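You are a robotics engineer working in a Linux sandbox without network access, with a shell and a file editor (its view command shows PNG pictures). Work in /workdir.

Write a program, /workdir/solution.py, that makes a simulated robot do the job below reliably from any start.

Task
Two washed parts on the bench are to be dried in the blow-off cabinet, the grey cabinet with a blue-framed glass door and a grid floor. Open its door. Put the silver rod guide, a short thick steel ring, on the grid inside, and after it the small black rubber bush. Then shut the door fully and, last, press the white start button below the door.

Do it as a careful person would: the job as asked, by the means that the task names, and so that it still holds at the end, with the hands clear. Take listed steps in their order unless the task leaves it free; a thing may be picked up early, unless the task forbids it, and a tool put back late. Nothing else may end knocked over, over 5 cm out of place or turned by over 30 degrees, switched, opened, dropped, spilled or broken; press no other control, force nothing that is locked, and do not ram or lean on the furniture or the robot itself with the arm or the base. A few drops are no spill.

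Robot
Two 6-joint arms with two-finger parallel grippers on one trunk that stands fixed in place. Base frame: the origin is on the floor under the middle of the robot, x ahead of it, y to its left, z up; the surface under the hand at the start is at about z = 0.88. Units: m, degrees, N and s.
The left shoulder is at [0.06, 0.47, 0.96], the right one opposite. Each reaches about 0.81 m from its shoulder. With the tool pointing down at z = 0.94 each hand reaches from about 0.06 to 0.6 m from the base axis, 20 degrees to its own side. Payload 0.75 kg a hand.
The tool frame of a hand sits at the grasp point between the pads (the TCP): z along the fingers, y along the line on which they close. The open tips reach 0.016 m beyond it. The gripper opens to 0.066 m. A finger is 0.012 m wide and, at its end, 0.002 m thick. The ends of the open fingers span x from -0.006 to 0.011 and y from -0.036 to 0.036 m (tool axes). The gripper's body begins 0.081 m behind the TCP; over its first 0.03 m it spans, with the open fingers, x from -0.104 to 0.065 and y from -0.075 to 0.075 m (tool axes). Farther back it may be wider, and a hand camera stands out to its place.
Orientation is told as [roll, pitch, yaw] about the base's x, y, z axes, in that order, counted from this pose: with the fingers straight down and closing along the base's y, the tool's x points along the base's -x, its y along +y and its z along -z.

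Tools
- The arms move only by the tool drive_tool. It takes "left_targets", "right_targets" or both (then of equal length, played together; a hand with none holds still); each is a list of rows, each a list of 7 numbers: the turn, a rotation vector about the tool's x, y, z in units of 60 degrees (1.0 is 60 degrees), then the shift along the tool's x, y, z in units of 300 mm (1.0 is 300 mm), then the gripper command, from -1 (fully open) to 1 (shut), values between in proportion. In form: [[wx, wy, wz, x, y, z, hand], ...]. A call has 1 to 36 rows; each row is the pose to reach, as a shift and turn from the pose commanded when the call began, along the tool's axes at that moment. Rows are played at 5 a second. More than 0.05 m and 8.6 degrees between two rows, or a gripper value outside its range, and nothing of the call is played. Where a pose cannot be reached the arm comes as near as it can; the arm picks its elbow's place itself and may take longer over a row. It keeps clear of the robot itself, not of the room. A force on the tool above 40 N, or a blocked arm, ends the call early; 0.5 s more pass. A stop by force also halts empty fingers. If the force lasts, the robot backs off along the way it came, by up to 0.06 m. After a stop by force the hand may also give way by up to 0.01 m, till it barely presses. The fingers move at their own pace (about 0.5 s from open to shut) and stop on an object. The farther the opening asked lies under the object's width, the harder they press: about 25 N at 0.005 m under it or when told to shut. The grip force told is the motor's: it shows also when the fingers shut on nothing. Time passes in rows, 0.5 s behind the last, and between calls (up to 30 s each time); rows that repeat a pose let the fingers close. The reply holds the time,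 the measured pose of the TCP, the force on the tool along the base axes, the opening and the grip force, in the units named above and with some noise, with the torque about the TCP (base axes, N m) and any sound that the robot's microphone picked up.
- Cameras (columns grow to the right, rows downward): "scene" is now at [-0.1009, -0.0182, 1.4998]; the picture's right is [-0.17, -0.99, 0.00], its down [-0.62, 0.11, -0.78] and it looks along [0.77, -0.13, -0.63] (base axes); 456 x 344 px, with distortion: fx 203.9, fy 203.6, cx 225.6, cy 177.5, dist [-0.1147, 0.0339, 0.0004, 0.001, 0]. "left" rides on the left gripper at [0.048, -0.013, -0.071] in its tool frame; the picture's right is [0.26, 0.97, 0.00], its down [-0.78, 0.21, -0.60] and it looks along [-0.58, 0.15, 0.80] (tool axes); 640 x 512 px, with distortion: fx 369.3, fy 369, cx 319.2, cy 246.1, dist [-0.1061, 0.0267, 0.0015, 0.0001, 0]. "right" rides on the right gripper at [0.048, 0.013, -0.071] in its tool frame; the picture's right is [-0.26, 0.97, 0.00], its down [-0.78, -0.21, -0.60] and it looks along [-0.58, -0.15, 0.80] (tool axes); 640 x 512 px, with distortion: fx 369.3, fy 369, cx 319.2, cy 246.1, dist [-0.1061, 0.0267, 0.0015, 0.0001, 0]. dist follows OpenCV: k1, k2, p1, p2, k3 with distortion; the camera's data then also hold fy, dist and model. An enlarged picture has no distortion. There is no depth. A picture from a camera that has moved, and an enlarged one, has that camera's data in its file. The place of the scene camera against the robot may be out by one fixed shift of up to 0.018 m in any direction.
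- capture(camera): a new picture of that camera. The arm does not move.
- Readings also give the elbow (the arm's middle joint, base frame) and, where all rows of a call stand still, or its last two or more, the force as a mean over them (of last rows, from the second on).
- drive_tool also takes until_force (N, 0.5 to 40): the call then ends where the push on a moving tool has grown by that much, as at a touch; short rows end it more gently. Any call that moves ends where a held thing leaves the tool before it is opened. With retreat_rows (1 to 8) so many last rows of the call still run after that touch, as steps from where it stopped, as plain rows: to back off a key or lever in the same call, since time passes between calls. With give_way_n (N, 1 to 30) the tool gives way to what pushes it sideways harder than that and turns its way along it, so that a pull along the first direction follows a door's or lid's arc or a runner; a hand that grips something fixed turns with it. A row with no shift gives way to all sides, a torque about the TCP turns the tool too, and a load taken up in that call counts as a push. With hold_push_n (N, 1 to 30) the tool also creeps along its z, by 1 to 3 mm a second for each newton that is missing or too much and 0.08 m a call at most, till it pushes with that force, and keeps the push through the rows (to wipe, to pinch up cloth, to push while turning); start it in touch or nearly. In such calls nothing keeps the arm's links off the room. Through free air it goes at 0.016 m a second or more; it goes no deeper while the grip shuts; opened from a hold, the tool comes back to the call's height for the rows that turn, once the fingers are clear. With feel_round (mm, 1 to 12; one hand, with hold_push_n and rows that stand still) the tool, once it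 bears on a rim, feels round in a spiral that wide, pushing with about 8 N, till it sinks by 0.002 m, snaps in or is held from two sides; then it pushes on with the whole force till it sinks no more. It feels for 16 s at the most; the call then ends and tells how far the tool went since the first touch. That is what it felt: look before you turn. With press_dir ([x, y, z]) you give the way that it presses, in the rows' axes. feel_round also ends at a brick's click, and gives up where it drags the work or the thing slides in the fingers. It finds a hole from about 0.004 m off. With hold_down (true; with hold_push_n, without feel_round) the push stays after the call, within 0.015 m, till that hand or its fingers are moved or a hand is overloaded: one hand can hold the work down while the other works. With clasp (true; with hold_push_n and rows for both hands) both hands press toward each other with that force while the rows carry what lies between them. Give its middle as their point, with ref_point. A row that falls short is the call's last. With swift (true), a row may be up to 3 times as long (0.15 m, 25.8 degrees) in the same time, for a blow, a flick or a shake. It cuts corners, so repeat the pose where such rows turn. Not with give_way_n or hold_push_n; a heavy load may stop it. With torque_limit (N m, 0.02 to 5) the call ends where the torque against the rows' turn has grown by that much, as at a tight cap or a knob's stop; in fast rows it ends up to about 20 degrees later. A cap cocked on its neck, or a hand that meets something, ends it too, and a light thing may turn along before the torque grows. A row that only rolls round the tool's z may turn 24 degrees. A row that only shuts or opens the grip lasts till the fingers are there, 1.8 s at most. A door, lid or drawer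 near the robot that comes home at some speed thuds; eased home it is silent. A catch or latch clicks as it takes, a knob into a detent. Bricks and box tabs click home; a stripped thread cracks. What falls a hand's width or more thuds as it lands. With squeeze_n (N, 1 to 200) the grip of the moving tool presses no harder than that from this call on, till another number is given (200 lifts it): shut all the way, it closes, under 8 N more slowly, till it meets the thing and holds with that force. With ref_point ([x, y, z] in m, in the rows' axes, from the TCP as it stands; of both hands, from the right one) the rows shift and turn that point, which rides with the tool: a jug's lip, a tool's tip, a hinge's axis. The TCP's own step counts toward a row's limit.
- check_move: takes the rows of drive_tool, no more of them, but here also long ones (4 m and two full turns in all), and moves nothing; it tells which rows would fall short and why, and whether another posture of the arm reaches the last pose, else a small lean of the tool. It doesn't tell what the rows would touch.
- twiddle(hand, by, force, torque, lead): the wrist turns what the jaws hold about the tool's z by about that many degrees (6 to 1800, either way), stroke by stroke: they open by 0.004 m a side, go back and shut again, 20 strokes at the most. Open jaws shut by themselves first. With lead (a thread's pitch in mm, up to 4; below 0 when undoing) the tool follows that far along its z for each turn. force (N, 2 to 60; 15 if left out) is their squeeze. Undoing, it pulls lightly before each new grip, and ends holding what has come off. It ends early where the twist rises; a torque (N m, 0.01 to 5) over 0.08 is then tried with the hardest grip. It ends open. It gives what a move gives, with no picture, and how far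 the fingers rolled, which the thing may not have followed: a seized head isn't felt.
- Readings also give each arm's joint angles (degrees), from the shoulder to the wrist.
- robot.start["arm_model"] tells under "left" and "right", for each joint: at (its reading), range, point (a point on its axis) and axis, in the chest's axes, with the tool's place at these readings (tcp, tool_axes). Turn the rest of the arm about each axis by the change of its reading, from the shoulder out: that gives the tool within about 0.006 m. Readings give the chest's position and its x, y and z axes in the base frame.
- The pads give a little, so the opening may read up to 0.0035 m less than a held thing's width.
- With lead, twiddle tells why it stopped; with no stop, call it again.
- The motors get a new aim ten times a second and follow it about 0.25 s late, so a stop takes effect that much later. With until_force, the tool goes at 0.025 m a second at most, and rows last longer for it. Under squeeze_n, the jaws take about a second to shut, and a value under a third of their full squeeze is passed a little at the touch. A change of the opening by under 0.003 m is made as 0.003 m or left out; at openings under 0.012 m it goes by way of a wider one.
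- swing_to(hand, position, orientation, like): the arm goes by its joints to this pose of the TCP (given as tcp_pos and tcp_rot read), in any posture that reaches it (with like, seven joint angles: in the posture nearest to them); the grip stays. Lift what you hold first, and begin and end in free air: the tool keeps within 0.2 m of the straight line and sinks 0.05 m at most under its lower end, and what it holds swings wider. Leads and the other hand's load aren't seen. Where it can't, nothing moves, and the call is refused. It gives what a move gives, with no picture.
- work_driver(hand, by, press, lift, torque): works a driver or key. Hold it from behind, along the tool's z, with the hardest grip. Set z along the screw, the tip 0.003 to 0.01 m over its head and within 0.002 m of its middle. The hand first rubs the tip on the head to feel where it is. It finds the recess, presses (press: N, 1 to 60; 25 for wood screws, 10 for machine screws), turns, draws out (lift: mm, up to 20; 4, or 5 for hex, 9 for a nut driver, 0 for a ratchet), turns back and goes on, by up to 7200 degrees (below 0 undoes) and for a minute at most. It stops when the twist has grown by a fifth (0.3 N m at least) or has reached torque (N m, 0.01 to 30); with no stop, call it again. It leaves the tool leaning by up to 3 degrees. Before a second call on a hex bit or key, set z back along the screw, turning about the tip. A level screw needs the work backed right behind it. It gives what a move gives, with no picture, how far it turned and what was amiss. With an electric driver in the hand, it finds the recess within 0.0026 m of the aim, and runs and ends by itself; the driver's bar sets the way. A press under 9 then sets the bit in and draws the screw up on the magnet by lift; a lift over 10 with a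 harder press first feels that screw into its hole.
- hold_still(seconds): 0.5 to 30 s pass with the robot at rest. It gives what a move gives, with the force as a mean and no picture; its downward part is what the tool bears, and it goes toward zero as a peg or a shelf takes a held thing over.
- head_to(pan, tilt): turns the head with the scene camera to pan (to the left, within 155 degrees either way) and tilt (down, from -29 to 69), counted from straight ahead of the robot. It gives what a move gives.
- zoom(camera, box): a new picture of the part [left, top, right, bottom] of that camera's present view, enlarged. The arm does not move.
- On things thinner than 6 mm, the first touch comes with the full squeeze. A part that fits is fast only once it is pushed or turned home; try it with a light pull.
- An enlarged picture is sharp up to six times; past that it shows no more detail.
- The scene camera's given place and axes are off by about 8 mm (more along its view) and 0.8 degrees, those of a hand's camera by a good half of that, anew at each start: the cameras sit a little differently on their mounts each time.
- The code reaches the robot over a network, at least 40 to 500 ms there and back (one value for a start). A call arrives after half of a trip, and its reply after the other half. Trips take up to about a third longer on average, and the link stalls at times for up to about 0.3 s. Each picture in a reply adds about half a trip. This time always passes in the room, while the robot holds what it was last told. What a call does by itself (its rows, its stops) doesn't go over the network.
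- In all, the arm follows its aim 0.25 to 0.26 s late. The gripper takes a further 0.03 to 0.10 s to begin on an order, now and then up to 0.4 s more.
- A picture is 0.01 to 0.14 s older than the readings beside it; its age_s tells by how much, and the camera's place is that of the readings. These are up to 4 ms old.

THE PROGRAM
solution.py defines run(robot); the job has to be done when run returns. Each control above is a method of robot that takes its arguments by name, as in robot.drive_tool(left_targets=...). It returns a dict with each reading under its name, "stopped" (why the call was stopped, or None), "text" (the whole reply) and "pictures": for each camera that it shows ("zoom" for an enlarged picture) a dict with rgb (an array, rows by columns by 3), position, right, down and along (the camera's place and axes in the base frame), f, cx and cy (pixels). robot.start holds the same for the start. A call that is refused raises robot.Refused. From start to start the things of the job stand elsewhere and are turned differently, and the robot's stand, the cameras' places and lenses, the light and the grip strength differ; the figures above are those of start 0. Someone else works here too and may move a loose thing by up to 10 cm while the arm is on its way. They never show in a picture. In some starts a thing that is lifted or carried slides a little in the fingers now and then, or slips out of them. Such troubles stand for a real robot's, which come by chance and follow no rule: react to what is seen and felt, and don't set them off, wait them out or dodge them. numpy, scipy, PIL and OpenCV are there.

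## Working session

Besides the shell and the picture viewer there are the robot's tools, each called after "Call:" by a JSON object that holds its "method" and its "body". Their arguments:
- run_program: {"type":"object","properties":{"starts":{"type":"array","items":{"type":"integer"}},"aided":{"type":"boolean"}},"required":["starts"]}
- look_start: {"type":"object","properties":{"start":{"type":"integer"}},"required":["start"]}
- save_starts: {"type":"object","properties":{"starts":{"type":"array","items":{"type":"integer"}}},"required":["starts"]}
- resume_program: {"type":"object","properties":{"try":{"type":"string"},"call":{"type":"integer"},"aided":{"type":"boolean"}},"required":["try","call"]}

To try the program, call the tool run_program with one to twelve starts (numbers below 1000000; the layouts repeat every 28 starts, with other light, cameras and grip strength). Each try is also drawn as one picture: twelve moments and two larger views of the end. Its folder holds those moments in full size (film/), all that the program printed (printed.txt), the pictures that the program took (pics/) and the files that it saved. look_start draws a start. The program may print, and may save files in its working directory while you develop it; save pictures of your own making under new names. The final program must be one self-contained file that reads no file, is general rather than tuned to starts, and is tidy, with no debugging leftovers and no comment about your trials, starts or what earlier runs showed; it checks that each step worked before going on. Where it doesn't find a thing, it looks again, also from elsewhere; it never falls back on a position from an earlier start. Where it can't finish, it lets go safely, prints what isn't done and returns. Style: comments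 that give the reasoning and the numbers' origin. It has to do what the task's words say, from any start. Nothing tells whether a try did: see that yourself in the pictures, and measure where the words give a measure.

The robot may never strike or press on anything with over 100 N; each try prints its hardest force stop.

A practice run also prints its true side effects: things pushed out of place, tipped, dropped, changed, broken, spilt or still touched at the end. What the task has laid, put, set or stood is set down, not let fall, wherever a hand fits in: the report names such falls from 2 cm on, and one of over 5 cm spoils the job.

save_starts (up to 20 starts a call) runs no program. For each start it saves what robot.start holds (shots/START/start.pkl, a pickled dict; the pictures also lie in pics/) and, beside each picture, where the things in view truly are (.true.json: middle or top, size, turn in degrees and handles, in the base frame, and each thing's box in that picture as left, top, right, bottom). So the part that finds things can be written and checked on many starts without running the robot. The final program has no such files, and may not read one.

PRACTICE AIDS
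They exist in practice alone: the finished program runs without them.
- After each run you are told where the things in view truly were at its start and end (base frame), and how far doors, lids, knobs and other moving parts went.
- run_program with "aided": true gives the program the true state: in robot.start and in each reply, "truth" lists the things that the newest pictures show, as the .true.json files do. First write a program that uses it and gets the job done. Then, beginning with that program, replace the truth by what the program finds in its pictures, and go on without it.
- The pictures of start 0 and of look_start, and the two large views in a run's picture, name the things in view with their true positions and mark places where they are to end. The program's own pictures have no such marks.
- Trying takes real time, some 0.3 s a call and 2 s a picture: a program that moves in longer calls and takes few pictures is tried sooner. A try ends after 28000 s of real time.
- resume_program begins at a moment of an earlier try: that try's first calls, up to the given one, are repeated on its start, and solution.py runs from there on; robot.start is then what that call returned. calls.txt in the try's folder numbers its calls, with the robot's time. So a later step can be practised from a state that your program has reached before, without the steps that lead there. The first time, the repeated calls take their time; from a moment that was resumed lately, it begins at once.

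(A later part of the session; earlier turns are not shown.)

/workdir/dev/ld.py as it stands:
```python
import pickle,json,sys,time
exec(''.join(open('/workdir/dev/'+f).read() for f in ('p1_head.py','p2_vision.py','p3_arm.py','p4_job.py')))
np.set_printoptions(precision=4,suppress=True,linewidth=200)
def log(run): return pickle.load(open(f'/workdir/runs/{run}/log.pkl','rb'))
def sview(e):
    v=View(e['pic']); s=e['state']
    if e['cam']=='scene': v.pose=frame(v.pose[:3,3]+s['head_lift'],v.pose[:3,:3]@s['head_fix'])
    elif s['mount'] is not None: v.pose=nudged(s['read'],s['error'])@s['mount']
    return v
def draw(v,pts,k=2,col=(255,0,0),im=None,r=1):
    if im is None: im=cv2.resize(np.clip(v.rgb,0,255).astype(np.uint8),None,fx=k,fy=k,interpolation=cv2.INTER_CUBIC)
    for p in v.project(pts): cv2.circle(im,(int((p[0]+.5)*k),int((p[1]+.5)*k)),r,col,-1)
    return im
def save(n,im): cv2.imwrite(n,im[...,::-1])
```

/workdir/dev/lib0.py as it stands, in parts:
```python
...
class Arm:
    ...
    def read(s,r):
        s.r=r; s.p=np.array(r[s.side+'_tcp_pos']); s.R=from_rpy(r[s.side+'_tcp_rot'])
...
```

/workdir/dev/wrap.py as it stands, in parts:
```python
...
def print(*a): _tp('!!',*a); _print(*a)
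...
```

```bash
cd /workdir/runs && cut -c1-210 008_start51/trace.txt | sed -n '30,200p'
```

```text
   > match_part rod guide rel [-0.0186 -0.4871  0.871 ] up 1.00 off [ -5.6  -3.1 -20. ] tilt 0 score 0.54
   > match_part rod guide rel [-0.0351 -0.4842  0.881 ] up 1.00 off [-22.1  -0.2 -10. ] tilt 0 score 0.68
   > match_part rod guide rel [-0.0516 -0.4844  0.891 ] up 1.00 off [-38.6  -0.4   0. ] tilt 0 score 0.50
   > match_part rod guide rel [-0.0534 -0.4529  0.901 ] up 1.00 off [-40.4  31.1  10. ] tilt 0 score 0.18
   > match_part rod guide rel [ 0.0536 -0.509   0.911 ] up 1.00 off [ 66.6 -25.   20. ] tilt 0 score 0.18
   > refine_part rod guide rel [-0.0349 -0.4843  0.8813] up 1.00 off [-21.9  -0.3  -9.7] tilt 0
!! Trying again: the rod guide seems to be 21 mm aside
#35 67.6 grip<back_off r3 p[ 0.423 -0.329  0.969] lag [-2 -1 -2] 0.6 F[-4  0  3] o54.0 g0 J[ 31 -10 131 -46  28  66]  
#36 71.1 travel<park<find_part r14 p[ 0.341 -0.465  1.098] lag [  1   1 -10] 1.7 F[ 3  2 -7] o54.0 g0 J[  0 -26 110   1  79   0]  
   > match_part rod guide rel [-0.0161 -0.4831  0.891 ] up 1.00 off [-3.1  0.9  0. ] tilt 0 score 0.64
#39 76.8 travel<pick r14 p[ 0.417 -0.336  0.962] lag [-4 -2 -5] 0.9 F[-10  -3   1] o66.0 g0 J[ 28 -13 137 -54  18  68]  
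   > match_part rod guide rel [-0.0141 -0.4856  0.871 ] up 1.00 off [ -1.1  -1.6 -20. ] tilt 0 score 0.54
   > match_part rod guide rel [-0.0351 -0.4842  0.881 ] up 1.00 off [-22.1  -0.2 -10. ] tilt 0 score 0.71
   > match_part rod guide rel [-0.0561 -0.4874  0.891 ] up 1.00 off [-43.1  -3.4   0. ] tilt 0 score 0.43
   > match_part rod guide rel [ 0.0394 -0.4221  0.901 ] up 1.00 off [52.4 61.9 10. ] tilt 0 score 0.25
   > match_part rod guide rel [ 0.0385 -0.5032  0.911 ] up 1.00 off [ 51.5 -19.2  20. ] tilt 0 score 0.33
   > refine_part rod guide rel [-0.0352 -0.4844  0.8813] up 1.00 off [-22.2  -0.4  -9.7] tilt 0
#41 79.4 move<settle<pick r5 p[ 0.432 -0.331  0.931] lag [0 0 0] 0.2 F[-1  3  4] o54.0 g0 J[ 28  -6 137 -82  14  96]  
   > match_part rod guide rel [-0.0056 -0.483   0.8835] up 1.00 off [ 7.4  1.  -7.5] tilt 0 score 0.35
   > match_part rod guide rel [-0.0027 -0.4785  0.8872] up 1.00 off [10.3  5.5 -3.8] tilt 0 score 0.51
   > match_part rod guide rel [-0.0161 -0.4816  0.891 ] up 1.00 off [-3.1  2.4  0. ] tilt 0 score 0.66
   > match_part rod guide rel [-0.0221 -0.4816  0.8948] up 1.00 off [-9.1  2.4  3.8] tilt 0 score 0.41
   > match_part rod guide rel [-0.0266 -0.4892  0.8985] up 1.00 off [-13.6  -5.2   7.5] tilt 0 score 0.25
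   > refine_part rod guide rel [-0.0159 -0.4821  0.8911] up 1.00 off [-2.9  1.9  0.1] tilt 0
#43 81.2 move<settle<pick r4 p[ 0.454 -0.328  0.903] lag [-4 -1 -5] 0.9 F[-10  -2   3] o54.0 g0 J[  26    2  135 -101   13  115]  
#44 82.1 move<settle<pick r2 p[ 0.458 -0.327  0.907] lag [-4  0 -7] 1.1 F[-9 -3  0] o54.0 g0 J[ 26   2 133 -94  13 108]  
   > match_part rod guide rel [-0.0026 -0.4845  0.8835] up 1.00 off [10.4 -0.5 -7.5] tilt 0 score 0.10
   > match_part rod guide rel [-0.0072 -0.48    0.8872] up 1.00 off [ 5.8  4.  -3.8] tilt 0 score 0.39
   > match_part rod guide rel [-0.0176 -0.4816  0.891 ] up 1.00 off [-4.6  2.4  0. ] tilt 0 score 0.44
   > match_part rod guide rel [-0.0296 -0.4847  0.8948] up 1.00 off [-16.6  -0.7   3.8] tilt 0 score 0.49
   > match_part none score 0.00
   > refine_part rod guide rel [-0.0311 -0.485   0.8954] up 1.00 off [-18.1  -1.    4.4] tilt 0
#46 83.7 move<settle<pick r3 p[ 0.442 -0.331  0.901] lag [ -1  -1 -12] 1.8 F[12  3 -4] o54.0 g0 J[ 26   1 136 -98  13 112]  
#47 84.6 move<settle<pick r2 p[ 0.439 -0.331  0.908] lag [ -5  -3 -16] 2.4 F[ 1 -1 -6] o54.0 g0 J[ 27  -1 136 -87  14 101]  
#48 85.6 move<settle<pick r2 p[ 0.442 -0.329  0.912] lag [ -5  -2 -12] 1.9 F[-2 -2 -2] o54.0 g0 J[ 27  -1 136 -87  14 101]  
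#49 87.2 grip<pick r3 p[ 0.442 -0.329  0.912] lag [ -4  -2 -12] 1.8 F[-1  0 -5] o0.0 g25 J[ 27  -1 136 -87  14 101]  
!! Trying again: the fingers shut to 0 mm, not on the rod guide
#50 88.7 grip<back_off r3 p[ 0.442 -0.329  0.913] lag [ -4  -2 -11] 1.7 F[-1  1 -1] o54.1 g0 J[ 27  -1 136 -87  14 101]  
#51 90.3 move<back_off r5 p[ 0.424 -0.33   0.954] lag [  0   0 -10] 1.4 F[12  4 -5] o54.1 g0 J[ 29 -10 136 -58  18  73]  
#52 94.0 travel<park<find_part r15 p[ 0.306 -0.467  1.094] lag [ 0  1 -8] 1.6 F[ 4  2 -7] o54.1 g0 J[  0 -32 115   1  80  -1]  
   > match_part rod guide rel [-0.0041 -0.483   0.891 ] up 1.00 off [-2.1 -1.   0. ] tilt 0 score 0.65
#55 99.9 travel<pick r14 p[ 0.401 -0.328  0.966] lag [-2  0  0] 0.1 F[-1  2  7] o66.0 g0 J[ 34 -14 135 -49  29  71]  
   > match_part rod guide rel [ 0.0444 -0.4836  0.871 ] up 1.00 off [ 46.4  -1.6 -20. ] tilt 0 score 0.59
   > match_part rod guide rel [ 0.0234 -0.4823  0.881 ] up 1.00 off [ 25.4  -0.3 -10. ] tilt 0 score 0.64
   > match_part rod guide rel [ 0.0009 -0.4824  0.891 ] up 1.00 off [ 2.9 -0.4  0. ] tilt 0 score 0.66
   > match_part rod guide rel [-0.0216 -0.4811  0.901 ] up 1.00 off [-19.6   0.9  10. ] tilt 0 score 0.46
   > match_part rod guide rel [-0.0412 -0.4783  0.911 ] up 1.00 off [-39.2   3.7  20. ] tilt 0 score 0.30
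   > refine_part rod guide rel [ 0.0092 -0.482   0.8873] up 1.00 off [11.2  0.  -3.7] tilt 0
#57 102.7 move<settle<pick r6 p[ 0.44  -0.329  0.929] lag [-4 -2 -5] 1.0 F[-11  -5   2] o54.0 g0 J[ 29  -3 131 -58  22  78]  
#58 103.7 move<settle<pick r2 p[ 0.444 -0.326  0.934] lag [-4  0 -5] 0.9 F[-10  -6  -1] o54.0 g0 J[ 29  -2 130 -56  22  76]  
   > match_part rod guide rel [ 0.0094 -0.4844  0.8835] up 1.00 off [11.4 -2.4 -7.5] tilt 0 score 0.38
   > match_part rod guide rel [ 0.0033 -0.4799  0.8872] up 1.00 off [ 5.3  2.1 -3.8] tilt 0 score 0.56
   > match_part rod guide rel [-0.0072 -0.48    0.891 ] up 1.00 off [-5.2  2.   0. ] tilt 0 score 0.57
   > match_part rod guide rel [-0.0161 -0.4816  0.8948] up 1.00 off [-14.1   0.4   3.8] tilt 0 score 0.40
   > match_part rod guide rel [-0.0177 -0.4786  0.8985] up 1.00 off [-15.7   3.4   7.5] tilt 0 score 0.24
   > refine_part rod guide rel [-0.004 -0.481  0.89 ] up 1.00 off [-2.  1. -1.] tilt 0
#60 105.6 move<settle<pick r5 p[ 0.465 -0.327  0.903] lag [-4 -2 -6] 1.0 F[-10  -4   4] o54.0 g0 J[ 27   5 128 -69  19  88]  
#61 106.6 move<settle<pick r2 p[ 0.469 -0.325  0.907] lag [-5 -1 -7] 1.1 F[-9 -4 -1] o54.0 g0 J[ 27   5 127 -65  19  84]  
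   > match_part rod guide rel [ 0.0094 -0.4844  0.8835] up 1.00 off [11.4 -2.4 -7.5] tilt 0 score 0.31
   > match_part rod guide rel [ 0.0079 -0.4829  0.8872] up 1.00 off [ 9.9 -0.9 -3.8] tilt 0 score 0.41
   > match_part rod guide rel [-0.0056 -0.4815  0.891 ] up 1.00 off [-3.6  0.5  0. ] tilt 0 score 0.56
   > match_part rod guide rel [-0.0146 -0.4831  0.8948] up 1.00 off [-12.6  -1.1   3.8] tilt 0 score 0.31
   > match_part rod guide rel [ 0.0094 -0.4859  0.8985] up 1.00 off [11.4 -3.9  7.5] tilt 0 score 0.34
   > refine_part rod guide rel [-0.0042 -0.4819  0.8904] up 1.00 off [-2.2  0.1 -0.6] tilt 0
#63 108.4 grip<pick r3 p[ 0.47  -0.326  0.908] lag [-4 -1 -6] 1.1 F[-5  1  3] o27.8 g32 J[ 27   5 127 -64  19  84]  
#64 110.3 move<pick r7 p[ 0.452 -0.328  0.949] lag [ -3  -3 -18] 2.5 F[  3   0 -10] o27.7 g33 J[ 28  -3 126 -45  26  64]  
#65 113.6 travel<place r13 p[ 0.396 -0.118  1.041] lag [-1 -3 -8] 1.1 F[ -7 -12  -6] o27.7 g33 J[ 54   2 102 -30  41  47]  
   > fit_camera [10.1 -5.6  0.6] [-1.2  0.2  2. ] angle 92.7 n 102/133
#67 118.3 move<place r18 p[ 0.554 -0.066  1.061] lag [ -3   1 -12] 1.3 F[-18 -13  -8] o27.7 g33 J[40 29 59 -3 48  5]  
#68 119.9 move<lower<place r5 p[ 0.556 -0.064  1.041] lag [-1  2 -5] 0.6 F[10  9 12] o27.7 g34 J[40 29 63 -3 42  5]  
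#69 121.0 move<lower<place r3 p[ 0.557 -0.064  1.041] lag [ 0  2 -1] 0.5 F[ 8  6 11] o27.7 g33 J[40 29 63 -3 42  5]  
#70 122.2 move<lower<place r3 p[ 0.557 -0.064  1.041] lag [0 3 3] 0.7 F[10  8 15] o27.7 g33 J[40 29 64 -3 41  5]  
#71 123.2 move<lower<place r2 p[ 0.557 -0.064  1.041] lag [0 3 3] 0.7 F[11 10 15] o27.7 g33 J[40 29 64 -3 41  5]  
#72 125.4 grip<let_go<place r3 p[ 0.557 -0.064  1.041] lag [0 3 3] 0.8 F[-8 -6 -4] o45.6 g0 J[40 29 64 -2 41  5]  
#73 126.5 move<let_go<place r3 p[ 0.556 -0.067  1.062] lag [ -2   0 -11] 1.2 F[-17 -13  -7] o45.6 g0 J[40 29 58 -3 48  5]  
#74 129.7 move<place r13 p[ 0.423 -0.173  1.093] lag [  5   2 -15] 2.0 F[12  9  2] o45.6 g0 J[ 40  -5 100  -4  41   6]  
#75 133.3 travel<park<find_part r15 p[ 0.316 -0.464  1.09 ] lag [ 1  0 -5] 1.0 F[9 2 3] o45.6 g0 J[  1 -32 116   0  77   3]  
   > match_part rod guide rel [ 0.088  -0.2185  1.023 ] up 1.00 off [-0.  -0.5  0. ] tilt 0 score 0.42
   > match_part rod guide rel [ 0.0129 -0.5564  0.891 ] up 1.00 off [ -75.1 -338.4 -132. ] tilt 0 score 0.17
   > match_part rod guide rel [-0.0164 -0.2446  0.891 ] up 1.00 off [-104.4  -26.6 -132. ] tilt 0 score 0.14
   > match_part rod guide rel [-0.0153 -0.1726  0.891 ] up 1.00 off [-103.3   45.4 -132. ] tilt 0 score 0.13
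   > match_part rod guide rel [-0.0173 -0.7381  0.891 ] up 1.00 off [-105.3 -520.1 -132. ] tilt 0 score 0.10
   > match_part rod guide rel [ 0.0879 -0.2182  1.023 ] up 1.00 off [-0.1 -0.2  0. ] tilt 0 score 0.35
   > match_part rod guide rel [ 0.0878 -0.2193  1.023 ] up 1.00 off [-0.2 -1.3  0. ] tilt 0 score 0.33
   > match_part rod guide rel [ 0.0441 -0.3553  1.0293] up -0.42 off [ -43.9 -137.3    6.3] tilt 0 score 0.52
#90 166.0 travel<pick r16 p[ 0.455 -0.2    1.075] lag [-1 -3 -7] 0.8 F[-5 -6 -1] o65.7 g0 J[ 48   2  97 -45  54  70]  
   > match_part rod guide rel [ 0.0823 -0.3845  1.0093] up -0.42 off [  -5.7 -166.5  -13.7] tilt 0 score 0.58
   > match_part rod guide rel [ 0.1227 -0.3782  1.0193] up -0.42 off [  34.7 -160.2   -3.7] tilt 0 score 0.60
   > match_part rod guide rel [ 0.0597 -0.3742  1.0293] up -0.42 off [ -28.3 -156.2    6.3] tilt 0 score 0.59
   > match_part rod guide rel [ 0.0972 -0.3739  1.0393] up -0.42 off [   9.2 -155.9   16.3] tilt 0 score 0.48
   > match_part rod guide rel [ 0.0304 -0.2769  1.043 ] up -1.00 off [-57.6 -58.9  20. ] tilt 0 score 0.40
   > refine_part rod guide rel [ 0.1175 -0.3784  1.0208] up -0.42 off [  29.5 -160.4   -2.2] tilt 0
#92 181.8 move<settle<pick r11 p[ 0.539 -0.193  1.045] lag [-21  28  -2] 2.8 F[-37   1   1] o51.9 g0 J[ 39  14  87 -40  45  61]  
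#93 182.9 move<settle<pick r3 p[ 0.538 -0.192  1.046] lag [-30  39  -2] 3.3 F[-7 -6 -5] o53.5 g0 J[ 40  14  86 -39  45  61] STOP stopped in row 3 (right hand): the force on the tool passed its limit at 40 N (th
!! Trying again: the hand met something on its way down to the rod guide
#94 184.1 grip<back_off r3 p[ 0.538 -0.192  1.046] lag [0 0 0] 0.2 F[-2  0  1] o53.5 g0 J[ 40  14  86 -39  45  61]  
#95 185.7 move<back_off r5 p[ 0.518 -0.194  1.07 ] lag [  3  -1 -16] 1.4 F[ 1  0 -8] o53.7 g0 J[ 41  11  86 -38  50  59]  
#96 186.9 travel<park<find_part r17 p[ 0.5   -0.2    1.071] lag [112 288 -16] 23.8 F[-10  -7  -3] o50.0 g0 J[ 41   8  87 -31  52  47] STOP stopped in row 4 (right hand): the force on the tool passed its limit a
!! Stopped: the right arm was stopped on its way: stopped in row 4 (right hand): the force on the tool passed its limit at 40 N (the readings are from after the stop); the commanded pose is now the measured one
#97 188.1 grip<back_off<give_up r3 p[ 0.501 -0.198  1.071] lag [1 2 0] 0.5 F[-12  -7  -5] o53.5 g0 J[ 41   9  87 -31  52  47]  
#98 189.6 travel<park<give_up r16 p[ 0.476 -0.228  1.07 ] lag [ 87 260 -16] 21.3 F[-10  -8  -4] o49.6 g0 J[ 37   4  91 -21  56  31] STOP stopped in row 5 (right hand): the force on the tool passed its limit at 
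!! The hand stays where it is: the right arm was stopped on its way: stopped in row 5 (right hand): the force on the tool passed its limit at 41 N (the readings are from after the stop); the commanded pose is n
```

View /workdir/runs/008_start51/film.png

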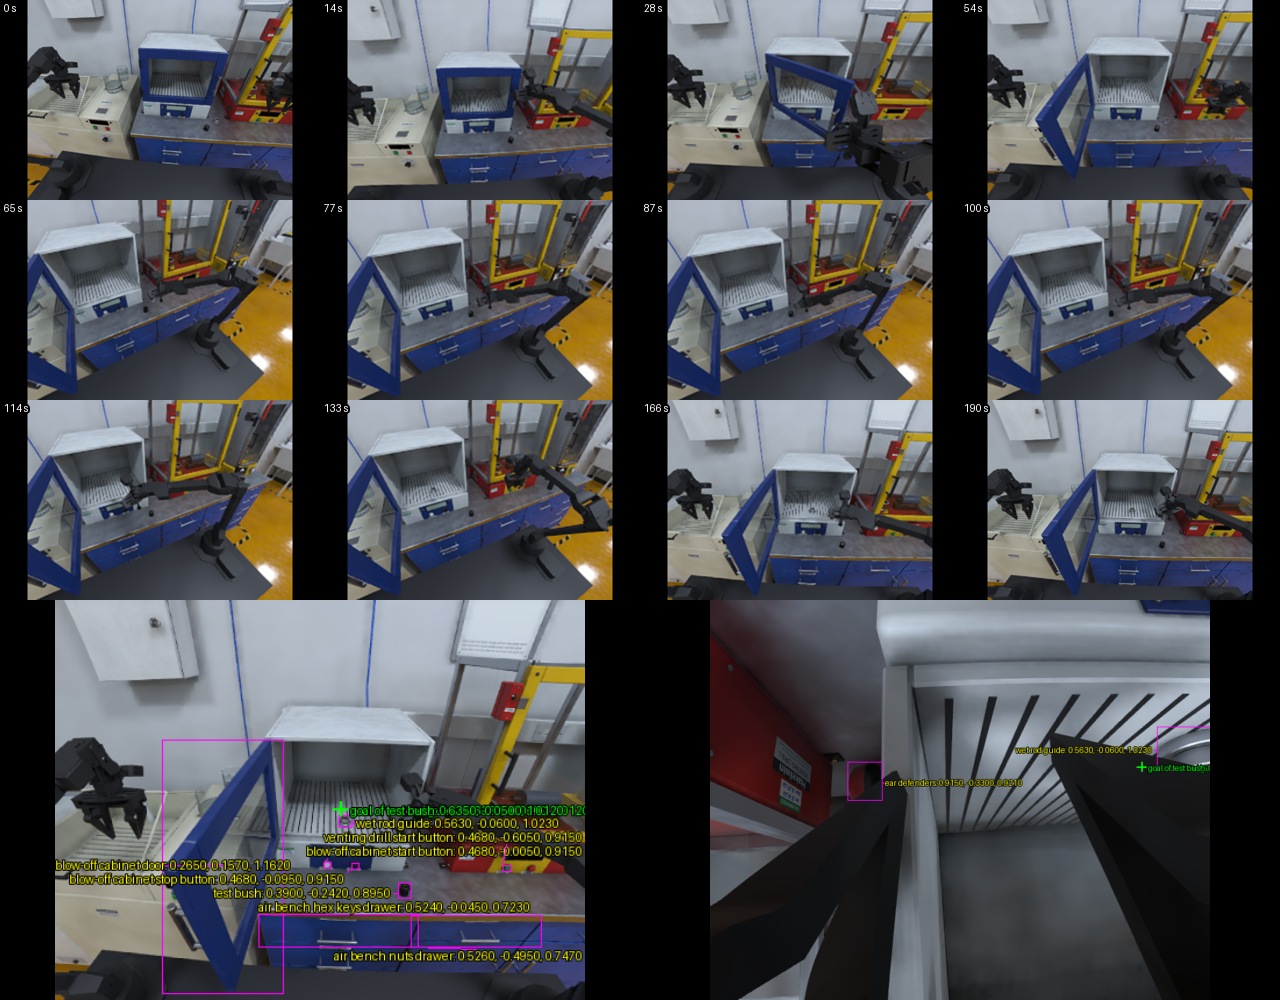

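```bash
cd /workdir/dev && cat t10.py; cat > t15.py <<'EOF'
exec(open('ld.py').read())
L=log('008_start51')
ims=[]
for e in L:
    if e['n'] in (40,42,45,62,77,88):
        v=sview(e); print(e['n'],e['who'],e['cam'],v.size)
        im=np.clip(v.rgb,0,255).astype(np.uint8); im=cv2.resize(im,(640,512)); cv2.putText(im,str(e['n']),(10,30),0,1,(255,255,0),2); ims.append(im)
print([(e['n'],e['cam']) for e in L])
while len(ims)%3: ims.append(ims[0]*0)
save('/tmp/a.png',np.vstack([np.hstack(ims[i:i+3]) for i in range(0,len(ims),3)]))
EOF
python t15.py
```

```text
exec(open('ld.py').read())
def hv(e):
    v=sview(e); s=e['state']; fingers=finger_points(s['opening']); fingers=fingers[fingers[:,2]>-0.05]; hid=np.zeros(v.hidden.shape,np.uint8)
    for side in (-1,1): cv2.fillConvexPoly(hid,cv2.convexHull(v.project(fingers[side*fingers[:,1]>=0],s['mount']).astype(np.int32)),1)
    v.hidden=cv2.dilate(hid,np.ones((9,9)))>0; return v
if __name__=='__main__':
  ims=[]
  for e in [e for e in log('007_start1') if 'press_start' in e['who']][:3]:
    v=hv(e); s=e['state']; cam,a,n=fit_camera(v,s['cabinet'],s['angle'],.01); print(n)
    px,_=cabinet_outline(v,s['cabinet'],a,cam); im=np.clip(v.rgb,0,255).astype(np.uint8).copy()
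    b=cv2.cvtColor(np.clip(np.nan_to_num(v.blueness())*600,0,255).astype(np.uint8),cv2.COLOR_GRAY2RGB)
    v.pose=cam; A=np.radians(np.arange(0,360,20)); ring=v.project(apply(s['cabinet'],START_BUTTON+.011*np.c_[0*A,np.cos(A),np.sin(A)]))
    for p in np.vstack([px,ring]):
        if np.abs(p).max()<2000: cv2.circle(im,tuple(p.astype(int)),2,(255,0,0),-1)
    ims.append(np.vstack([im,b]))
  save('/tmp/m.png',cv2.resize(np.hstack(ims),None,fx=.8,fy=.8,interpolation=cv2.INTER_AREA))
40 hand_view<sight_part<pick right [640 512]
42 hand_view<sight_part<pick right [640 512]
45 hand_view<sight_part<pick right [640 512]
62 hand_view<sight_part<pick right [640 512]
77 enlarge<glance<matches<choose<find_part scene [456 347]
[(2, 'scene'), (6, 'right'), (8, 'right'), (17, 'scene'), (28, 'scene'), (30, 'scene'), (32, 'scene'), (34, 'right'), (38, 'scene'), (40, 'right'), (42, 'right'), (45, 'right'), (54, 'scene'), (56, 'right'), (59, 'right'), (62, 'right'), (66, 'right'), (77, 'scene'), (79, 'scene'), (81, 'scene'), (83, 'scene'), (85, 'scene'), (87, 'scene'), (89, 'scene'), (91, 'right')]
```

View /tmp/a.png

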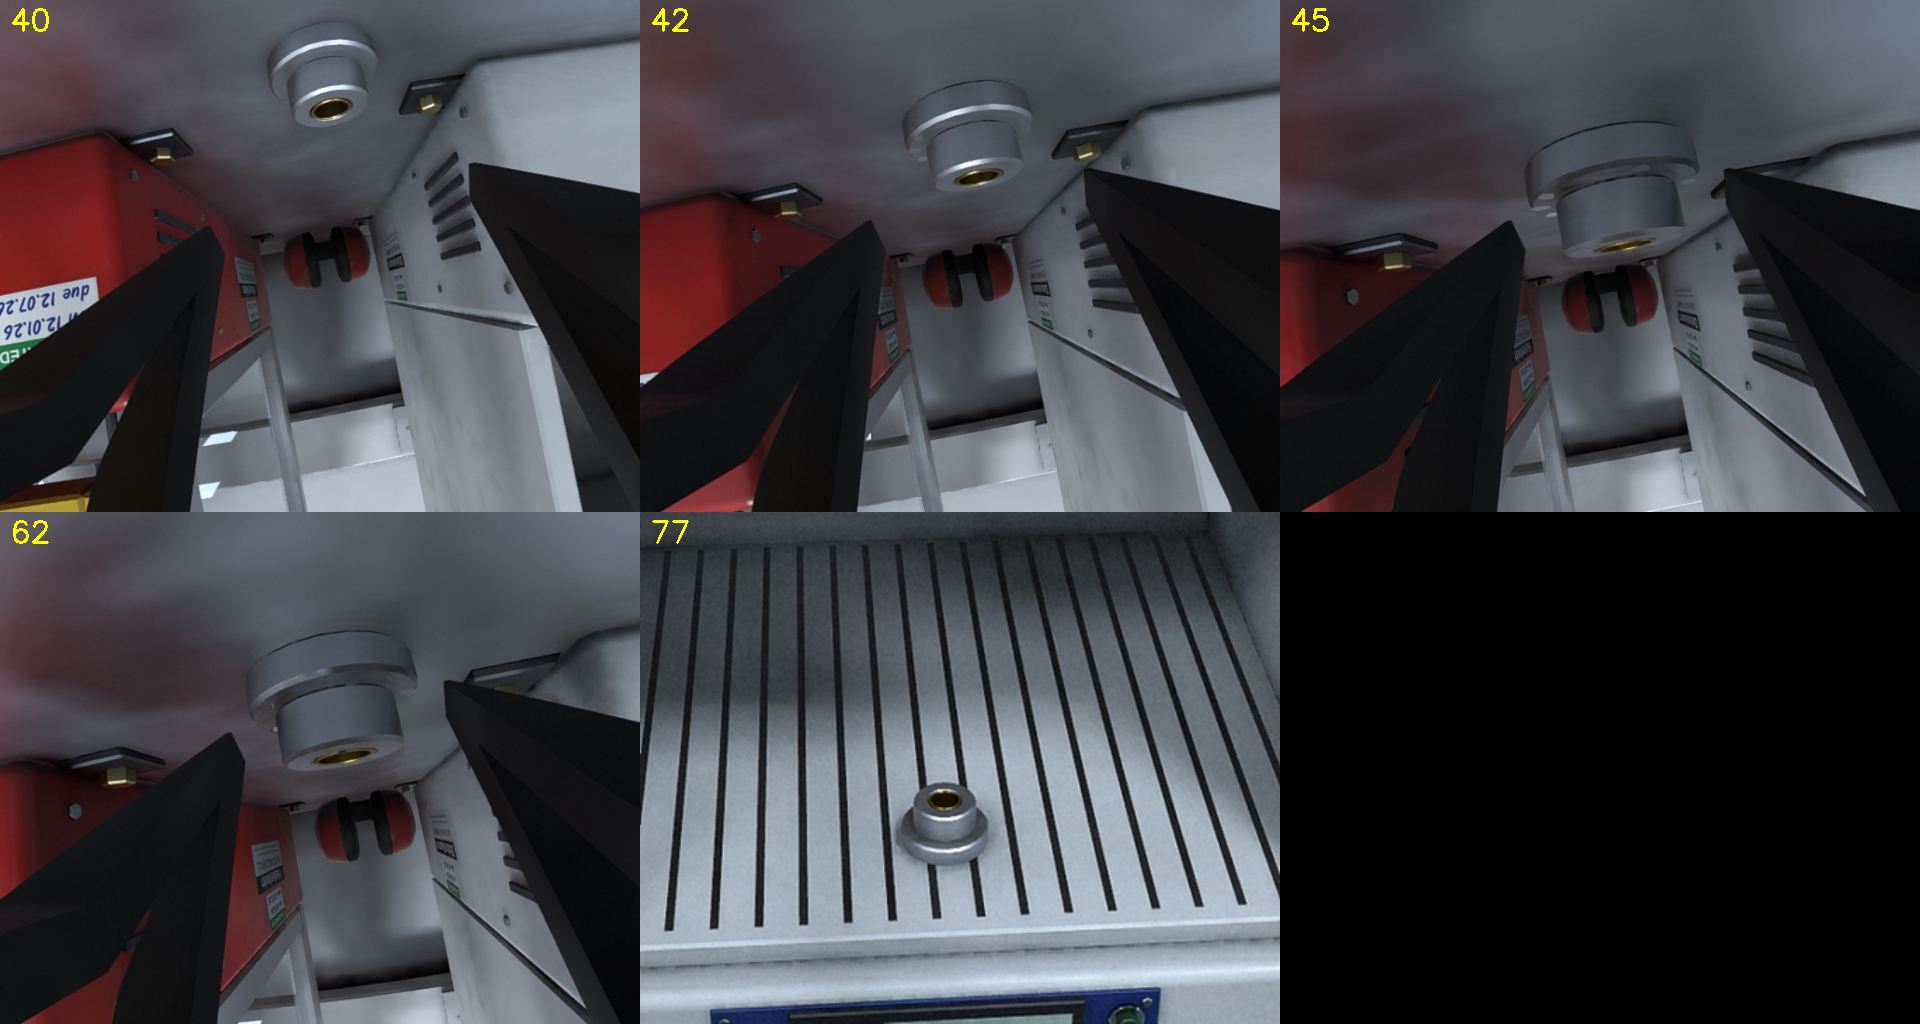

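```bash
cd /workdir/runs && grep -v "match_part" 008_start44/trace.txt | cut -c1-200 | sed -n '/travel<pick/,/swing_back/p' | head -90; grep match_part 008_start44/trace.txt | awk '{print $NF}' | tr '\n' ' '
```

```text
#30 62.6 travel<pick r11 p[ 0.337 -0.404  0.976] lag [ 1 -1  3] 0.9 F[-1  0  6] o65.8 g0 J[ 34 -34 151 -60  36  82]  
   > refine_part rod guide rel [-0.0312 -0.6233  0.8827] up 1.00 off [-4.2  4.7 -8.3] tilt 0
#32 65.4 move<settle<pick r5 p[ 0.362 -0.401  0.941] lag [-1 -1  5] 0.7 F[-2  3  5] o53.8 g0 J[ 30 -22 152 -78  27 100]  
#33 66.4 move<settle<pick r2 p[ 0.364 -0.401  0.937] lag [ 0 -1  5] 0.7 F[0 1 6] o53.8 g0 J[ 29 -21 152 -81  27 103]  
   > refine_part rod guide rel [-0.0307 -0.6262  0.8885] up 1.00 off [-3.7  1.8 -2.5] tilt 0
#35 68.3 move<settle<pick r4 p[ 0.385 -0.403  0.91 ] lag [-3 -2  1] 0.2 F[-9 -2  1] o53.8 g0 J[ 26 -12 151 -99  24 120]  
#36 69.3 move<settle<pick r2 p[ 0.389 -0.402  0.909] lag [-2 -2  1] 0.1 F[-10  -4   3] o53.8 g0 J[  26  -11  150 -100   24  121]  
   > refine_part rod guide rel [-0.0293 -0.6294  0.89  ] up 1.00 off [-2.3 -1.4 -1. ] tilt 0
#38 71.2 grip<pick r3 p[ 0.389 -0.401  0.909] lag [-2 -2  1] 0.1 F[-9 -2  1] o28.3 g27 J[  26  -11  150 -100   24  121]  
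#39 73.3 move<pick r7 p[ 0.375 -0.401  0.959] lag [-1 -1 -8] 1.2 F[  2  -1 -10] o28.0 g27 J[ 28 -23 147 -65  28  84]  
#40 76.1 travel<place r16 p[ 0.373 -0.25   1.   ] lag [  30 -203  -49] 13.8 F[ 1 -1 -1] o0.0 g19 J[ 49 -14 131 -58  34  75] STOP stopped in row 8 (right hand): the held thing left the tool; the comman
!! Trying again: the right arm was stopped on its way: stopped in row 8 (right hand): the held thing left the tool; the commanded pose is now the measured one
#41 77.5 grip<back_off r3 p[ 0.374 -0.251  1.001] lag [1 0 0] 0.3 F[2 2 1] o53.8 g0 J[ 49 -14 131 -58  34  76]  
#42 81.9 travel<park<find_part r18 p[ 0.264 -0.462  1.095] lag [ 1 -1 -2] 0.6 F[6 2 5] o53.8 g0 J[  4 -45 123  -2  78   1]  
#43 swing_to {'hand': 'right', 'position': [0.26361450519558394, -0.4610864335011017, 1.0972020443876522], 'orientation': [-2.029898677817957, -24.46591427203725, 3.5294192131934667], 'like': [3.9, -4
#46 89.5 travel<pick r18 p[ 0.31  -0.292  0.96 ] lag [-2 -1 -1] 0.3 F[2 1 6] o65.8 g0 J[ 61 -19 144 -64  48 102]  
   > refine_part rod guide rel [-0.0601 -0.514   0.8928] up 1.00 off [-7.1  3.   1.8] tilt 0
#48 92.1 move<settle<pick r4 p[ 0.333 -0.29   0.931] lag [-3 -3 -4] 1.1 F[-7 -7  1] o53.8 g0 J[ 56 -12 144 -72  41 108]  
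#49 93.1 move<settle<pick r2 p[ 0.336 -0.286  0.934] lag [-2 -2 -4] 0.9 F[-5 -7 -2] o53.8 g0 J[ 56 -11 143 -71  41 107]  
   > refine_part rod guide rel [-0.0532 -0.5201  0.8904] up 1.00 off [-0.2 -3.1 -0.6] tilt 0
#51 95.2 move<settle<pick r5 p[ 0.359 -0.29   0.905] lag [-3 -2 -4] 0.9 F[-7 -5  3] o53.8 g0 J[ 51  -4 143 -82  36 117]  
#52 96.3 move<settle<pick r2 p[ 0.363 -0.288  0.908] lag [-3 -2 -5] 1.0 F[-7 -7  0] o53.8 g0 J[ 50  -4 142 -82  36 116]  
   > refine_part rod guide rel [-0.0557 -0.5205  0.8916] up 1.00 off [-2.7 -3.5  0.6] tilt 0
#54 98.2 grip<pick r3 p[ 0.364 -0.288  0.91 ] lag [-1 -1 -3] 0.5 F[-3  0  2] o27.7 g27 J[ 50  -4 142 -82  36 116]  
#55 100.2 move<pick r7 p[ 0.345 -0.294  0.955] lag [ -3  -5 -14] 1.9 F[  2   1 -10] o27.7 g27 J[ 53 -15 141 -65  42  96]  
#56 102.8 travel<place r10 p[ 0.338 -0.045  1.044] lag [ 0 -1 -7] 1.2 F[ -7 -12  -4] o27.7 g27 J[ 69   8  95 -44  48  61]  
   > fit_camera [  2.   -6.5 -10.1] [ 1.1  3.8 -3.7] angle 94.3 n 80/100
#58 108.4 move<place r21 p[ 0.499 -0.001  1.071] lag [  0  -1 -12] 1.5 F[-16 -17  -9] o27.7 g27 J[47 30 56  0 49 -5]  
#59 110.0 move<lower<place r5 p[0.501 0.    1.046] lag [  2   0 -11] 1.2 F[12 13 10] o27.7 g27 J[47 30 61  0 43 -5]  
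#60 111.3 move<lower<place r3 p[0.501 0.001 1.045] lag [ 2  1 -8] 0.7 F[11 11 11] o27.7 g27 J[47 30 61  0 43 -5]  
#61 112.5 move<lower<place r3 p[0.501 0.001 1.045] lag [ 2  1 -4] 0.4 F[10 10 12] o27.7 g27 J[47 30 62  0 42 -5]  
#62 113.7 move<lower<place r3 p[0.501 0.001 1.044] lag [2 1 2] 0.5 F[10 11 14] o27.7 g27 J[47 29 63  0 40 -5]  
#63 115.2 grip<let_go<place r3 p[0.499 0.003 1.044] lag [0 3 2] 0.8 F[ 6  8 13] o45.6 g0 J[47 29 63  0 40 -5]  
#64 116.4 move<let_go<place r3 p[0.498 0.    1.067] lag [ -1   0 -10] 1.3 F[-15 -16  -8] o45.9 g0 J[47 30 57  0 48 -5]  
#65 119.8 move<place r14 p[ 0.364 -0.142  1.107] lag [  3   3 -11] 1.8 F[ 8 11  4] o45.9 g0 J[ 47 -10 103   0  42  -4]  
#66 123.9 travel<park<find_part r17 p[ 0.256 -0.464  1.104] lag [ 1 -1 -2] 0.9 F[6 2 6] o45.9 g0 J[  2 -46 121   0  82  -2]  
#71 133.5 travel<pick r20 p[ 0.284 -0.208  0.954] lag [-2 -2 -4] 0.4 F[-5 -3  4] o65.8 g0 J[ 71 -13 145 -84  39 113]  
   > refine_part rubber bush rel [-0.0713 -0.401   0.8872] up 1.00 off [-7.3  5.  -7.8] tilt 0
#73 135.7 move<settle<pick r5 p[ 0.312 -0.193  0.921] lag [-1 -4 -5] 0.7 F[-6 -8  3] o53.8 g0 J[ 66  -3 143 -99  36 126]  
#74 136.7 move<settle<pick r2 p[ 0.314 -0.19   0.924] lag [-1 -5 -7] 0.9 F[-3 -8 -1] o53.8 g0 J[ 66  -3 142 -97  36 124]  
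#75 137.7 move<settle<pick r2 p[ 0.313 -0.189  0.925] lag [-1 -5 -8] 1.2 F[-1 -6 -4] o53.8 g0 J[ 66  -3 141 -96  36 122]  
   > refine_part rubber bush rel [-0.0686 -0.4077  0.8943] up 1.00 off [-4.6 -1.7 -0.7] tilt 0
#77 139.8 move<settle<pick r5 p[ 0.337 -0.184  0.901] lag [-2 -4 -4] 0.8 F[-7 -8  4] o53.8 g0 J[  61    4  140 -109   34  134]  
#78 140.9 move<settle<pick r2 p[ 0.34  -0.181  0.904] lag [-2 -4 -4] 0.6 F[ -4 -10   3] o53.8 g0 J[  61    4  139 -107   34  132]  
   > refine_part rubber bush rel [-0.0693 -0.4078  0.8954] up 1.00 off [-5.3 -1.8  0.4] tilt 0
#80 142.8 grip<pick r3 p[ 0.34  -0.18   0.904] lag [-2 -4 -4] 0.7 F[-2 -7  2] o28.0 g27 J[  61    4  139 -107   33  132]  
#81 144.8 move<pick r7 p[ 0.322 -0.187  0.949] lag [ -2  -1 -13] 1.8 F[ 6  6 -6] o28.0 g27 J[ 64  -6 138 -86  34 110]  
#82 146.9 travel<place r7 p[ 0.328 -0.051  1.041] lag [-1 -5 -7] 0.8 F[ -3 -14  -4] o28.0 g27 J[ 71   5 105 -59  42  76]  
   > fit_camera [  7.   -9.4 -10.4] [ 1.3  3.4 -3.6] angle 95.4 n 74/82
#84 151.1 move<place r14 p[ 0.49  -0.062  1.069] lag [ -1  -2 -11] 1.2 F[-11 -13  -4] o28.0 g27 J[ 54  20  77 -47  46  59]  
#85 152.7 move<lower<place r5 p[ 0.49  -0.06   1.049] lag [ 0  0 -4] 0.6 F[2 3 6] o28.0 g27 J[ 54  21  80 -50  44  64]  
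#86 153.9 move<lower<place r3 p[ 0.491 -0.06   1.045] lag [ 0  0 -4] 0.6 F[2 4 7] o28.0 g27 J[ 54  21  80 -51  43  64]  
#87 155.1 move<lower<place r3 p[ 0.491 -0.059  1.045] lag [0 1 0] 0.4 F[ 2  5 10] o28.0 g27 J[ 54  21  80 -52  42  65]  
#88 156.4 move<lower<place r3 p[ 0.491 -0.059  1.044] lag [0 1 3] 0.7 F[ 2  7 13] o28.0 g27 J[ 54  21  81 -53  42  66]  
#89 157.4 move<lower<place r2 p[ 0.491 -0.059  1.044] lag [0 1 3] 0.7 F[-2  2  9] o28.0 g27 J[ 54  21  81 -53  42  66]  
#90 158.8 grip<let_go<place r3 p[ 0.492 -0.06   1.038] lag [ 1  0 -3] 0.4 F[0 3 6] o45.9 g0 J[ 54  22  81 -52  42  66]  
#91 160.1 move<let_go<place r3 p[ 0.491 -0.06   1.052] lag [  0   0 -25] 2.3 F[-3 -4 -6] o45.9 g0 J[ 54  22  78 -48  45  60]  
#92 162.9 move<place r11 p[ 0.354 -0.086  1.098] lag [  2   4 -17] 2.0 F[ 7 14  3] o45.9 g0 J[ 69   3  95 -53  57  71]  
#93 168.0 travel<park<find_part r22 p[ 0.251 -0.463  1.103] lag [ 1 -2 -3] 0.9 F[6 1 9] o45.9 g0 J[  4 -46 121  -1  82  -1]  
#98 173.7 grip<swing_back l3 p[0.3   0.47  1.158] lag [0 0 0] 0.2 F[-2  0 -2] o0.0 g20 J[  0 -19  91   0 109   0]  
0.75 0.74 0.51 0.63 0.49 0.38 0.22 0.49 0.60 0.56 0.40 0.25 0.29 0.43 0.53 0.30 0.15 0.75 0.51 0.52 0.63 0.47 0.32 0.40 0.51 0.60 0.47 0.31 0.30 0.43 0.59 0.38 0.25 0.63 0.79 0.37 0.58 0.36 0.20 0.06 0.36 0.40 0.54 0.28 0.18 0.16 0.51 0.69 0.29 0.12 0.64 0.53 
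```

```bash
cd /workdir/runs && cat 008_start41/trace.txt | cut -c1-200 | sed -n '/travel<place/,/swing_back/p' | grep -v "score 0.[0-2]" | head -80
```

```text
#41 80.0 travel<place r10 p[ 0.395 -0.114  1.046] lag [-1 -4 -4] 1.0 F[ -8 -14  -7] o28.5 g29 J[ 56   3 100 -35  43  49]  
   > fit_camera [ 0.5  9.9 -0.9] [1.4 2.6 0.5] angle 92.8 n 87/115
#43 85.0 move<place r18 p[ 0.553 -0.059  1.067] lag [-2 -1 -7] 1.2 F[-21 -17 -11] o28.5 g28 J[41 30 57 -4 48  1]  
#44 86.7 move<lower<place r5 p[ 0.555 -0.057  1.047] lag [0 1 0] 0.6 F[4 3 6] o28.5 g28 J[41 30 61 -4 44  1]  
#45 88.0 move<lower<place r3 p[ 0.556 -0.057  1.044] lag [0 1 0] 0.7 F[5 4 7] o28.5 g28 J[41 30 61 -4 43  2]  
#46 89.2 move<lower<place r3 p[ 0.556 -0.057  1.04 ] lag [0 1 1] 0.7 F[4 4 6] o28.5 g28 J[41 30 62 -4 42  2]  
#47 90.5 move<lower<place r3 p[ 0.556 -0.056  1.039] lag [1 1 3] 0.5 F[8 6 9] o28.5 g28 J[41 30 62 -4 42  2]  
#48 91.8 move<lower<place r3 p[ 0.557 -0.056  1.038] lag [1 2 7] 0.7 F[11  9 13] o28.5 g28 J[41 30 62 -5 41  2]  
#49 92.9 move<lower<place r2 p[ 0.557 -0.056  1.038] lag [1 2 3] 0.7 F[0 0 3] o28.5 g28 J[41 30 62 -5 41  2]  
#50 94.3 grip<let_go<place r3 p[ 0.556 -0.056  1.037] lag [0 2 2] 0.2 F[2 3 5] o46.5 g0 J[41 30 63 -4 41  1]  
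#51 95.6 move<let_go<place r3 p[ 0.554 -0.057  1.064] lag [-1  0 -7] 0.9 F[-19 -16  -9] o46.5 g0 J[41 30 57 -4 48  1]  
#52 98.9 move<place r13 p[ 0.424 -0.17   1.099] lag [  5   4 -10] 1.2 F[11 11  4] o46.5 g0 J[ 41  -5 100  -4  41   1]  
#53 102.6 travel<park<find_part r15 p[ 0.311 -0.48   1.096] lag [ 1  0 -1] 0.3 F[9 1 9] o46.5 g0 J[ -2 -35 117  -1  75  -2]  
   > match_part rod guide rel [ 0.088 -0.217  1.023] up 1.00 off [ 1. -1.  0.] tilt 0 score 0.41
   > match_part rod guide rel [ 0.0877 -0.2177  1.023 ] up 1.00 off [ 0.7 -1.7  0. ] tilt 0 score 0.47
   > match_part rod guide rel [ 0.0875 -0.2172  1.023 ] up 1.00 off [ 0.5 -1.2  0. ] tilt 0 score 0.49
   > match_part rod guide rel [ 0.0507 -0.3562  1.0293] up -0.42 off [ -36.3 -140.2    6.3] tilt 0 score 0.61
   > match_part rubber bush rel [-0.1456 -0.4047  0.895 ] up 1.00 off [-3.6  1.3  0. ] tilt 0 score 0.76
#70 138.4 travel<pick r15 p[ 0.271 -0.246  0.957] lag [2 1 3] 0.6 F[1 3 7] o66.0 g0 J[ 76 -14 142 -66  56 112]  
   > match_part rubber bush rel [-0.097  -0.3957  0.885 ] up 1.00 off [ 45.   10.3 -10. ] tilt 0 score 0.31
   > match_part rubber bush rel [-0.127  -0.3999  0.895 ] up 1.00 off [15.   6.1  0. ] tilt 0 score 0.39
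   > match_part rubber bush rel [-0.1555 -0.4011  0.905 ] up 1.00 off [-13.5   4.9  10. ] tilt 0 score 0.42
   > match_part rubber bush rel [-0.1705 -0.398   0.915 ] up 1.00 off [-28.5   8.   20. ] tilt 0 score 0.30
   > refine_part rubber bush rel [-0.1426 -0.4005  0.9002] up 1.00 off [-0.6  5.5  5.2] tilt 0
#72 140.8 move<settle<pick r5 p[ 0.301 -0.244  0.932] lag [ 0 -4  0] 0.8 F[ -7 -12   1] o54.0 g0 J[ 69  -8 142 -72  48 116]  
#73 141.9 move<settle<pick r2 p[ 0.302 -0.24   0.933] lag [ 0 -4  0] 0.6 F[ -2 -12   0] o54.0 g0 J[ 69  -7 141 -72  48 116]  
   > match_part rubber bush rel [-0.1351 -0.4064  0.8875] up 1.00 off [ 6.9 -0.4 -7.5] tilt 0 score 0.32
   > match_part rubber bush rel [-0.1396 -0.4063  0.8913] up 1.00 off [ 2.4 -0.3 -3.7] tilt 0 score 0.42
   > match_part rubber bush rel [-0.1471 -0.4062  0.895 ] up 1.00 off [-5.1 -0.2  0. ] tilt 0 score 0.48
   > match_part rubber bush rel [-0.1605 -0.4031  0.8988] up 1.00 off [-18.5   2.9   3.8] tilt 0 score 0.33
   > refine_part rubber bush rel [-0.1442 -0.4061  0.8939] up 1.00 off [-2.2 -0.1 -1.1] tilt 0
#75 144.1 move<settle<pick r5 p[ 0.329 -0.242  0.91 ] lag [ 0 -3  1] 0.5 F[-5 -4  4] o54.0 g0 J[ 63  -2 141 -81  43 122]  
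#76 145.2 move<settle<pick r2 p[ 0.329 -0.241  0.906] lag [ 0 -5 -1] 0.8 F[ -6 -11   2] o54.0 g0 J[ 63  -1 141 -82  43 122]  
#77 146.2 move<settle<pick r2 p[ 0.329 -0.238  0.908] lag [ 0 -4 -1] 0.5 F[ -3 -11   2] o54.0 g0 J[ 63  -1 140 -81  44 122]  
   > match_part rubber bush rel [-0.1501 -0.4047  0.8913] up 1.00 off [-8.1  1.3 -3.7] tilt 0 score 0.43
   > match_part rubber bush rel [-0.1456 -0.4047  0.895 ] up 1.00 off [-3.6  1.3  0. ] tilt 0 score 0.56
   > refine_part rubber bush rel [-0.1455 -0.4052  0.8947] up 1.00 off [-3.5  0.8 -0.3] tilt 0
#79 148.3 grip<pick r3 p[ 0.329 -0.237  0.908] lag [ 0 -2 -1] 0.6 F[-2  0  0] o28.5 g28 J[ 63   0 140 -81  44 122]  
#80 150.3 move<pick r7 p[ 0.314 -0.245  0.957] lag [  0  -4 -10] 1.8 F[  2  -2 -10] o28.5 g28 J[ 66 -10 138 -68  49 106]  
#81 152.7 travel<place r8 p[ 0.394 -0.111  1.048] lag [-1 -3 -4] 1.0 F[ -9 -12  -4] o28.5 g28 J[ 58   2 104 -45  39  58]  
   > fit_camera [ 1.7  6.9 -4.4] [1.7 1.9 1.3] angle 92.8 n 77/84
#83 156.9 move<place r14 p[ 0.552 -0.087  1.071] lag [-1  0 -4] 0.8 F[-18 -19  -8] o28.5 g28 J[ 48  30  58 -39  57  51]  
#84 158.6 move<lower<place r5 p[ 0.553 -0.087  1.049] lag [0 1 1] 0.3 F[4 6 7] o28.5 g28 J[ 48  30  62 -41  53  55]  
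#85 159.8 move<lower<place r3 p[ 0.554 -0.086  1.048] lag [1 1 4] 0.4 F[4 7 9] o28.5 g28 J[ 48  30  63 -41  53  55]  
#86 161.1 move<lower<place r3 p[ 0.555 -0.086  1.047] lag [2 2 7] 1.1 F[11 14 14] o28.5 g27 J[ 48  30  64 -42  52  56]  
#87 162.2 move<lower<place r2 p[ 0.555 -0.086  1.047] lag [2 2 3] 1.1 F[ 0 -2  4] o28.5 g28 J[ 48  30  64 -42  52  56]  
#88 163.7 grip<let_go<place r3 p[ 0.553 -0.087  1.044] lag [0 1 0] 0.2 F[-4 -4  1] o46.5 g0 J[ 48  30  64 -41  52  56]  
#89 165.0 move<let_go<place r3 p[ 0.552 -0.087  1.075] lag [ 0  0 -4] 0.8 F[-18 -19  -8] o46.5 g0 J[ 48  30  57 -39  58  50]  
#90 167.6 move<place r10 p[ 0.416 -0.102  1.096] lag [  3   4 -14] 1.8 F[10 16  5] o46.5 g0 J[ 60  10  84 -46  62  65]  
#91 172.4 travel<park<find_part r20 p[ 0.31  -0.476  1.099] lag [ 1  1 -1] 0.3 F[ 8 -1  9] o46.5 g0 J[  0 -34 116  -2  77   1]  
   > match_part rubber bush rel [ 0.0821 -0.243   1.027 ] up 1.00 off [-3.9  1.   0. ] tilt 0 score 0.51
   > match_part rod guide rel [ 0.0893 -0.2072  1.023 ] up 1.00 off [0.3 0.8 0. ] tilt 0 score 0.40
   > match_part rod guide rel [ 0.0876 -0.2082  1.023 ] up 1.00 off [-1.4 -0.2  0. ] tilt 0 score 0.50
   > match_part rod guide rel [ 0.0492 -0.3562  1.0293] up -0.42 off [ -39.8 -148.2    6.3] tilt 0 score 0.63
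#108 200.1 grip<swing_back l3 p[0.301 0.47  1.158] lag [0 0 0] 0.2 F[4 1 6] o0.0 g22 J[  0 -19  91   0 109   0]  
```

```bash
cd /workdir && python -c "
import json
d=json.load(open('shots/1/pics/000_scene.true.json'))
for t in d['things']:
    if 'grid' in t['name'] or 'bush' in t['name'] or 'guide' in t['name']: print(t)
print([k for k in d if k!='things'])
"; cd runs; grep -c . 008_start38/trace.txt; cat 008_start38/trace.txt | cut -c1-160 | grep -E "score 0.[3-9]|!!" | grep -v "up 1.00 off \[ *-\?[0-9.]* *-\?[0-9.]* *-\?[1-9]" | head -30
```

```text
{'name': 'wet rod guide', 'centre': [0.437, -0.415, 0.891], 'size': [0.041, 0.041, 0.022], 'yaw': 132.0, 'tilt': 0, 'foot_top_z': [0.88, 0.902], 'box': [310, 190, 320, 199]}
{'name': 'blow-off cabinet grid', 'top': [0.635, -0.05, 1.012], 'size': [0.34, 0.24], 'yaw': -90.0}
{'name': 'test bush', 'centre': [0.484, -0.305, 0.895], 'size': [0.032, 0.032, 0.03], 'yaw': 36.0, 'tilt': 0, 'foot_top_z': [0.88, 0.91], 'box': [284, 181, 292, 191]}
['time_s']
164
   > match_part rod guide rel [ 0.1157 -0.317   1.0293] up -0.42 off [  29.7 -127.     6.3] tilt 0 score 0.48
   > match_part rod guide rel [-0.166  -0.5857  0.8973] up -0.42 off [-252.  -395.7 -125.7] tilt 0 score 0.33
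   > match_part rod guide rel [-0.1817 -0.3385  0.8973] up -0.42 off [-267.7 -148.5 -125.7] tilt 0 score 0.38
   > match_part rod guide rel [-0.1038  0.0529  0.8973] up -0.42 off [-189.8  242.9 -125.7] tilt 0 score 0.44
   > match_part rod guide rel [-0.1676 -0.7882  0.8973] up -0.42 off [-253.6 -598.2 -125.7] tilt 0 score 0.34
   > match_part rod guide rel [ 0.1189 -0.3155  1.0293] up -0.42 off [  32.9 -125.5    6.3] tilt 0 score 0.53
   > match_part rod guide rel [ 0.0788 -0.3342  1.0293] up -0.42 off [  -7.2 -144.2    6.3] tilt 0 score 0.52
!! Done: both parts are on the grid, the door is shut and the cabinet is running.
```

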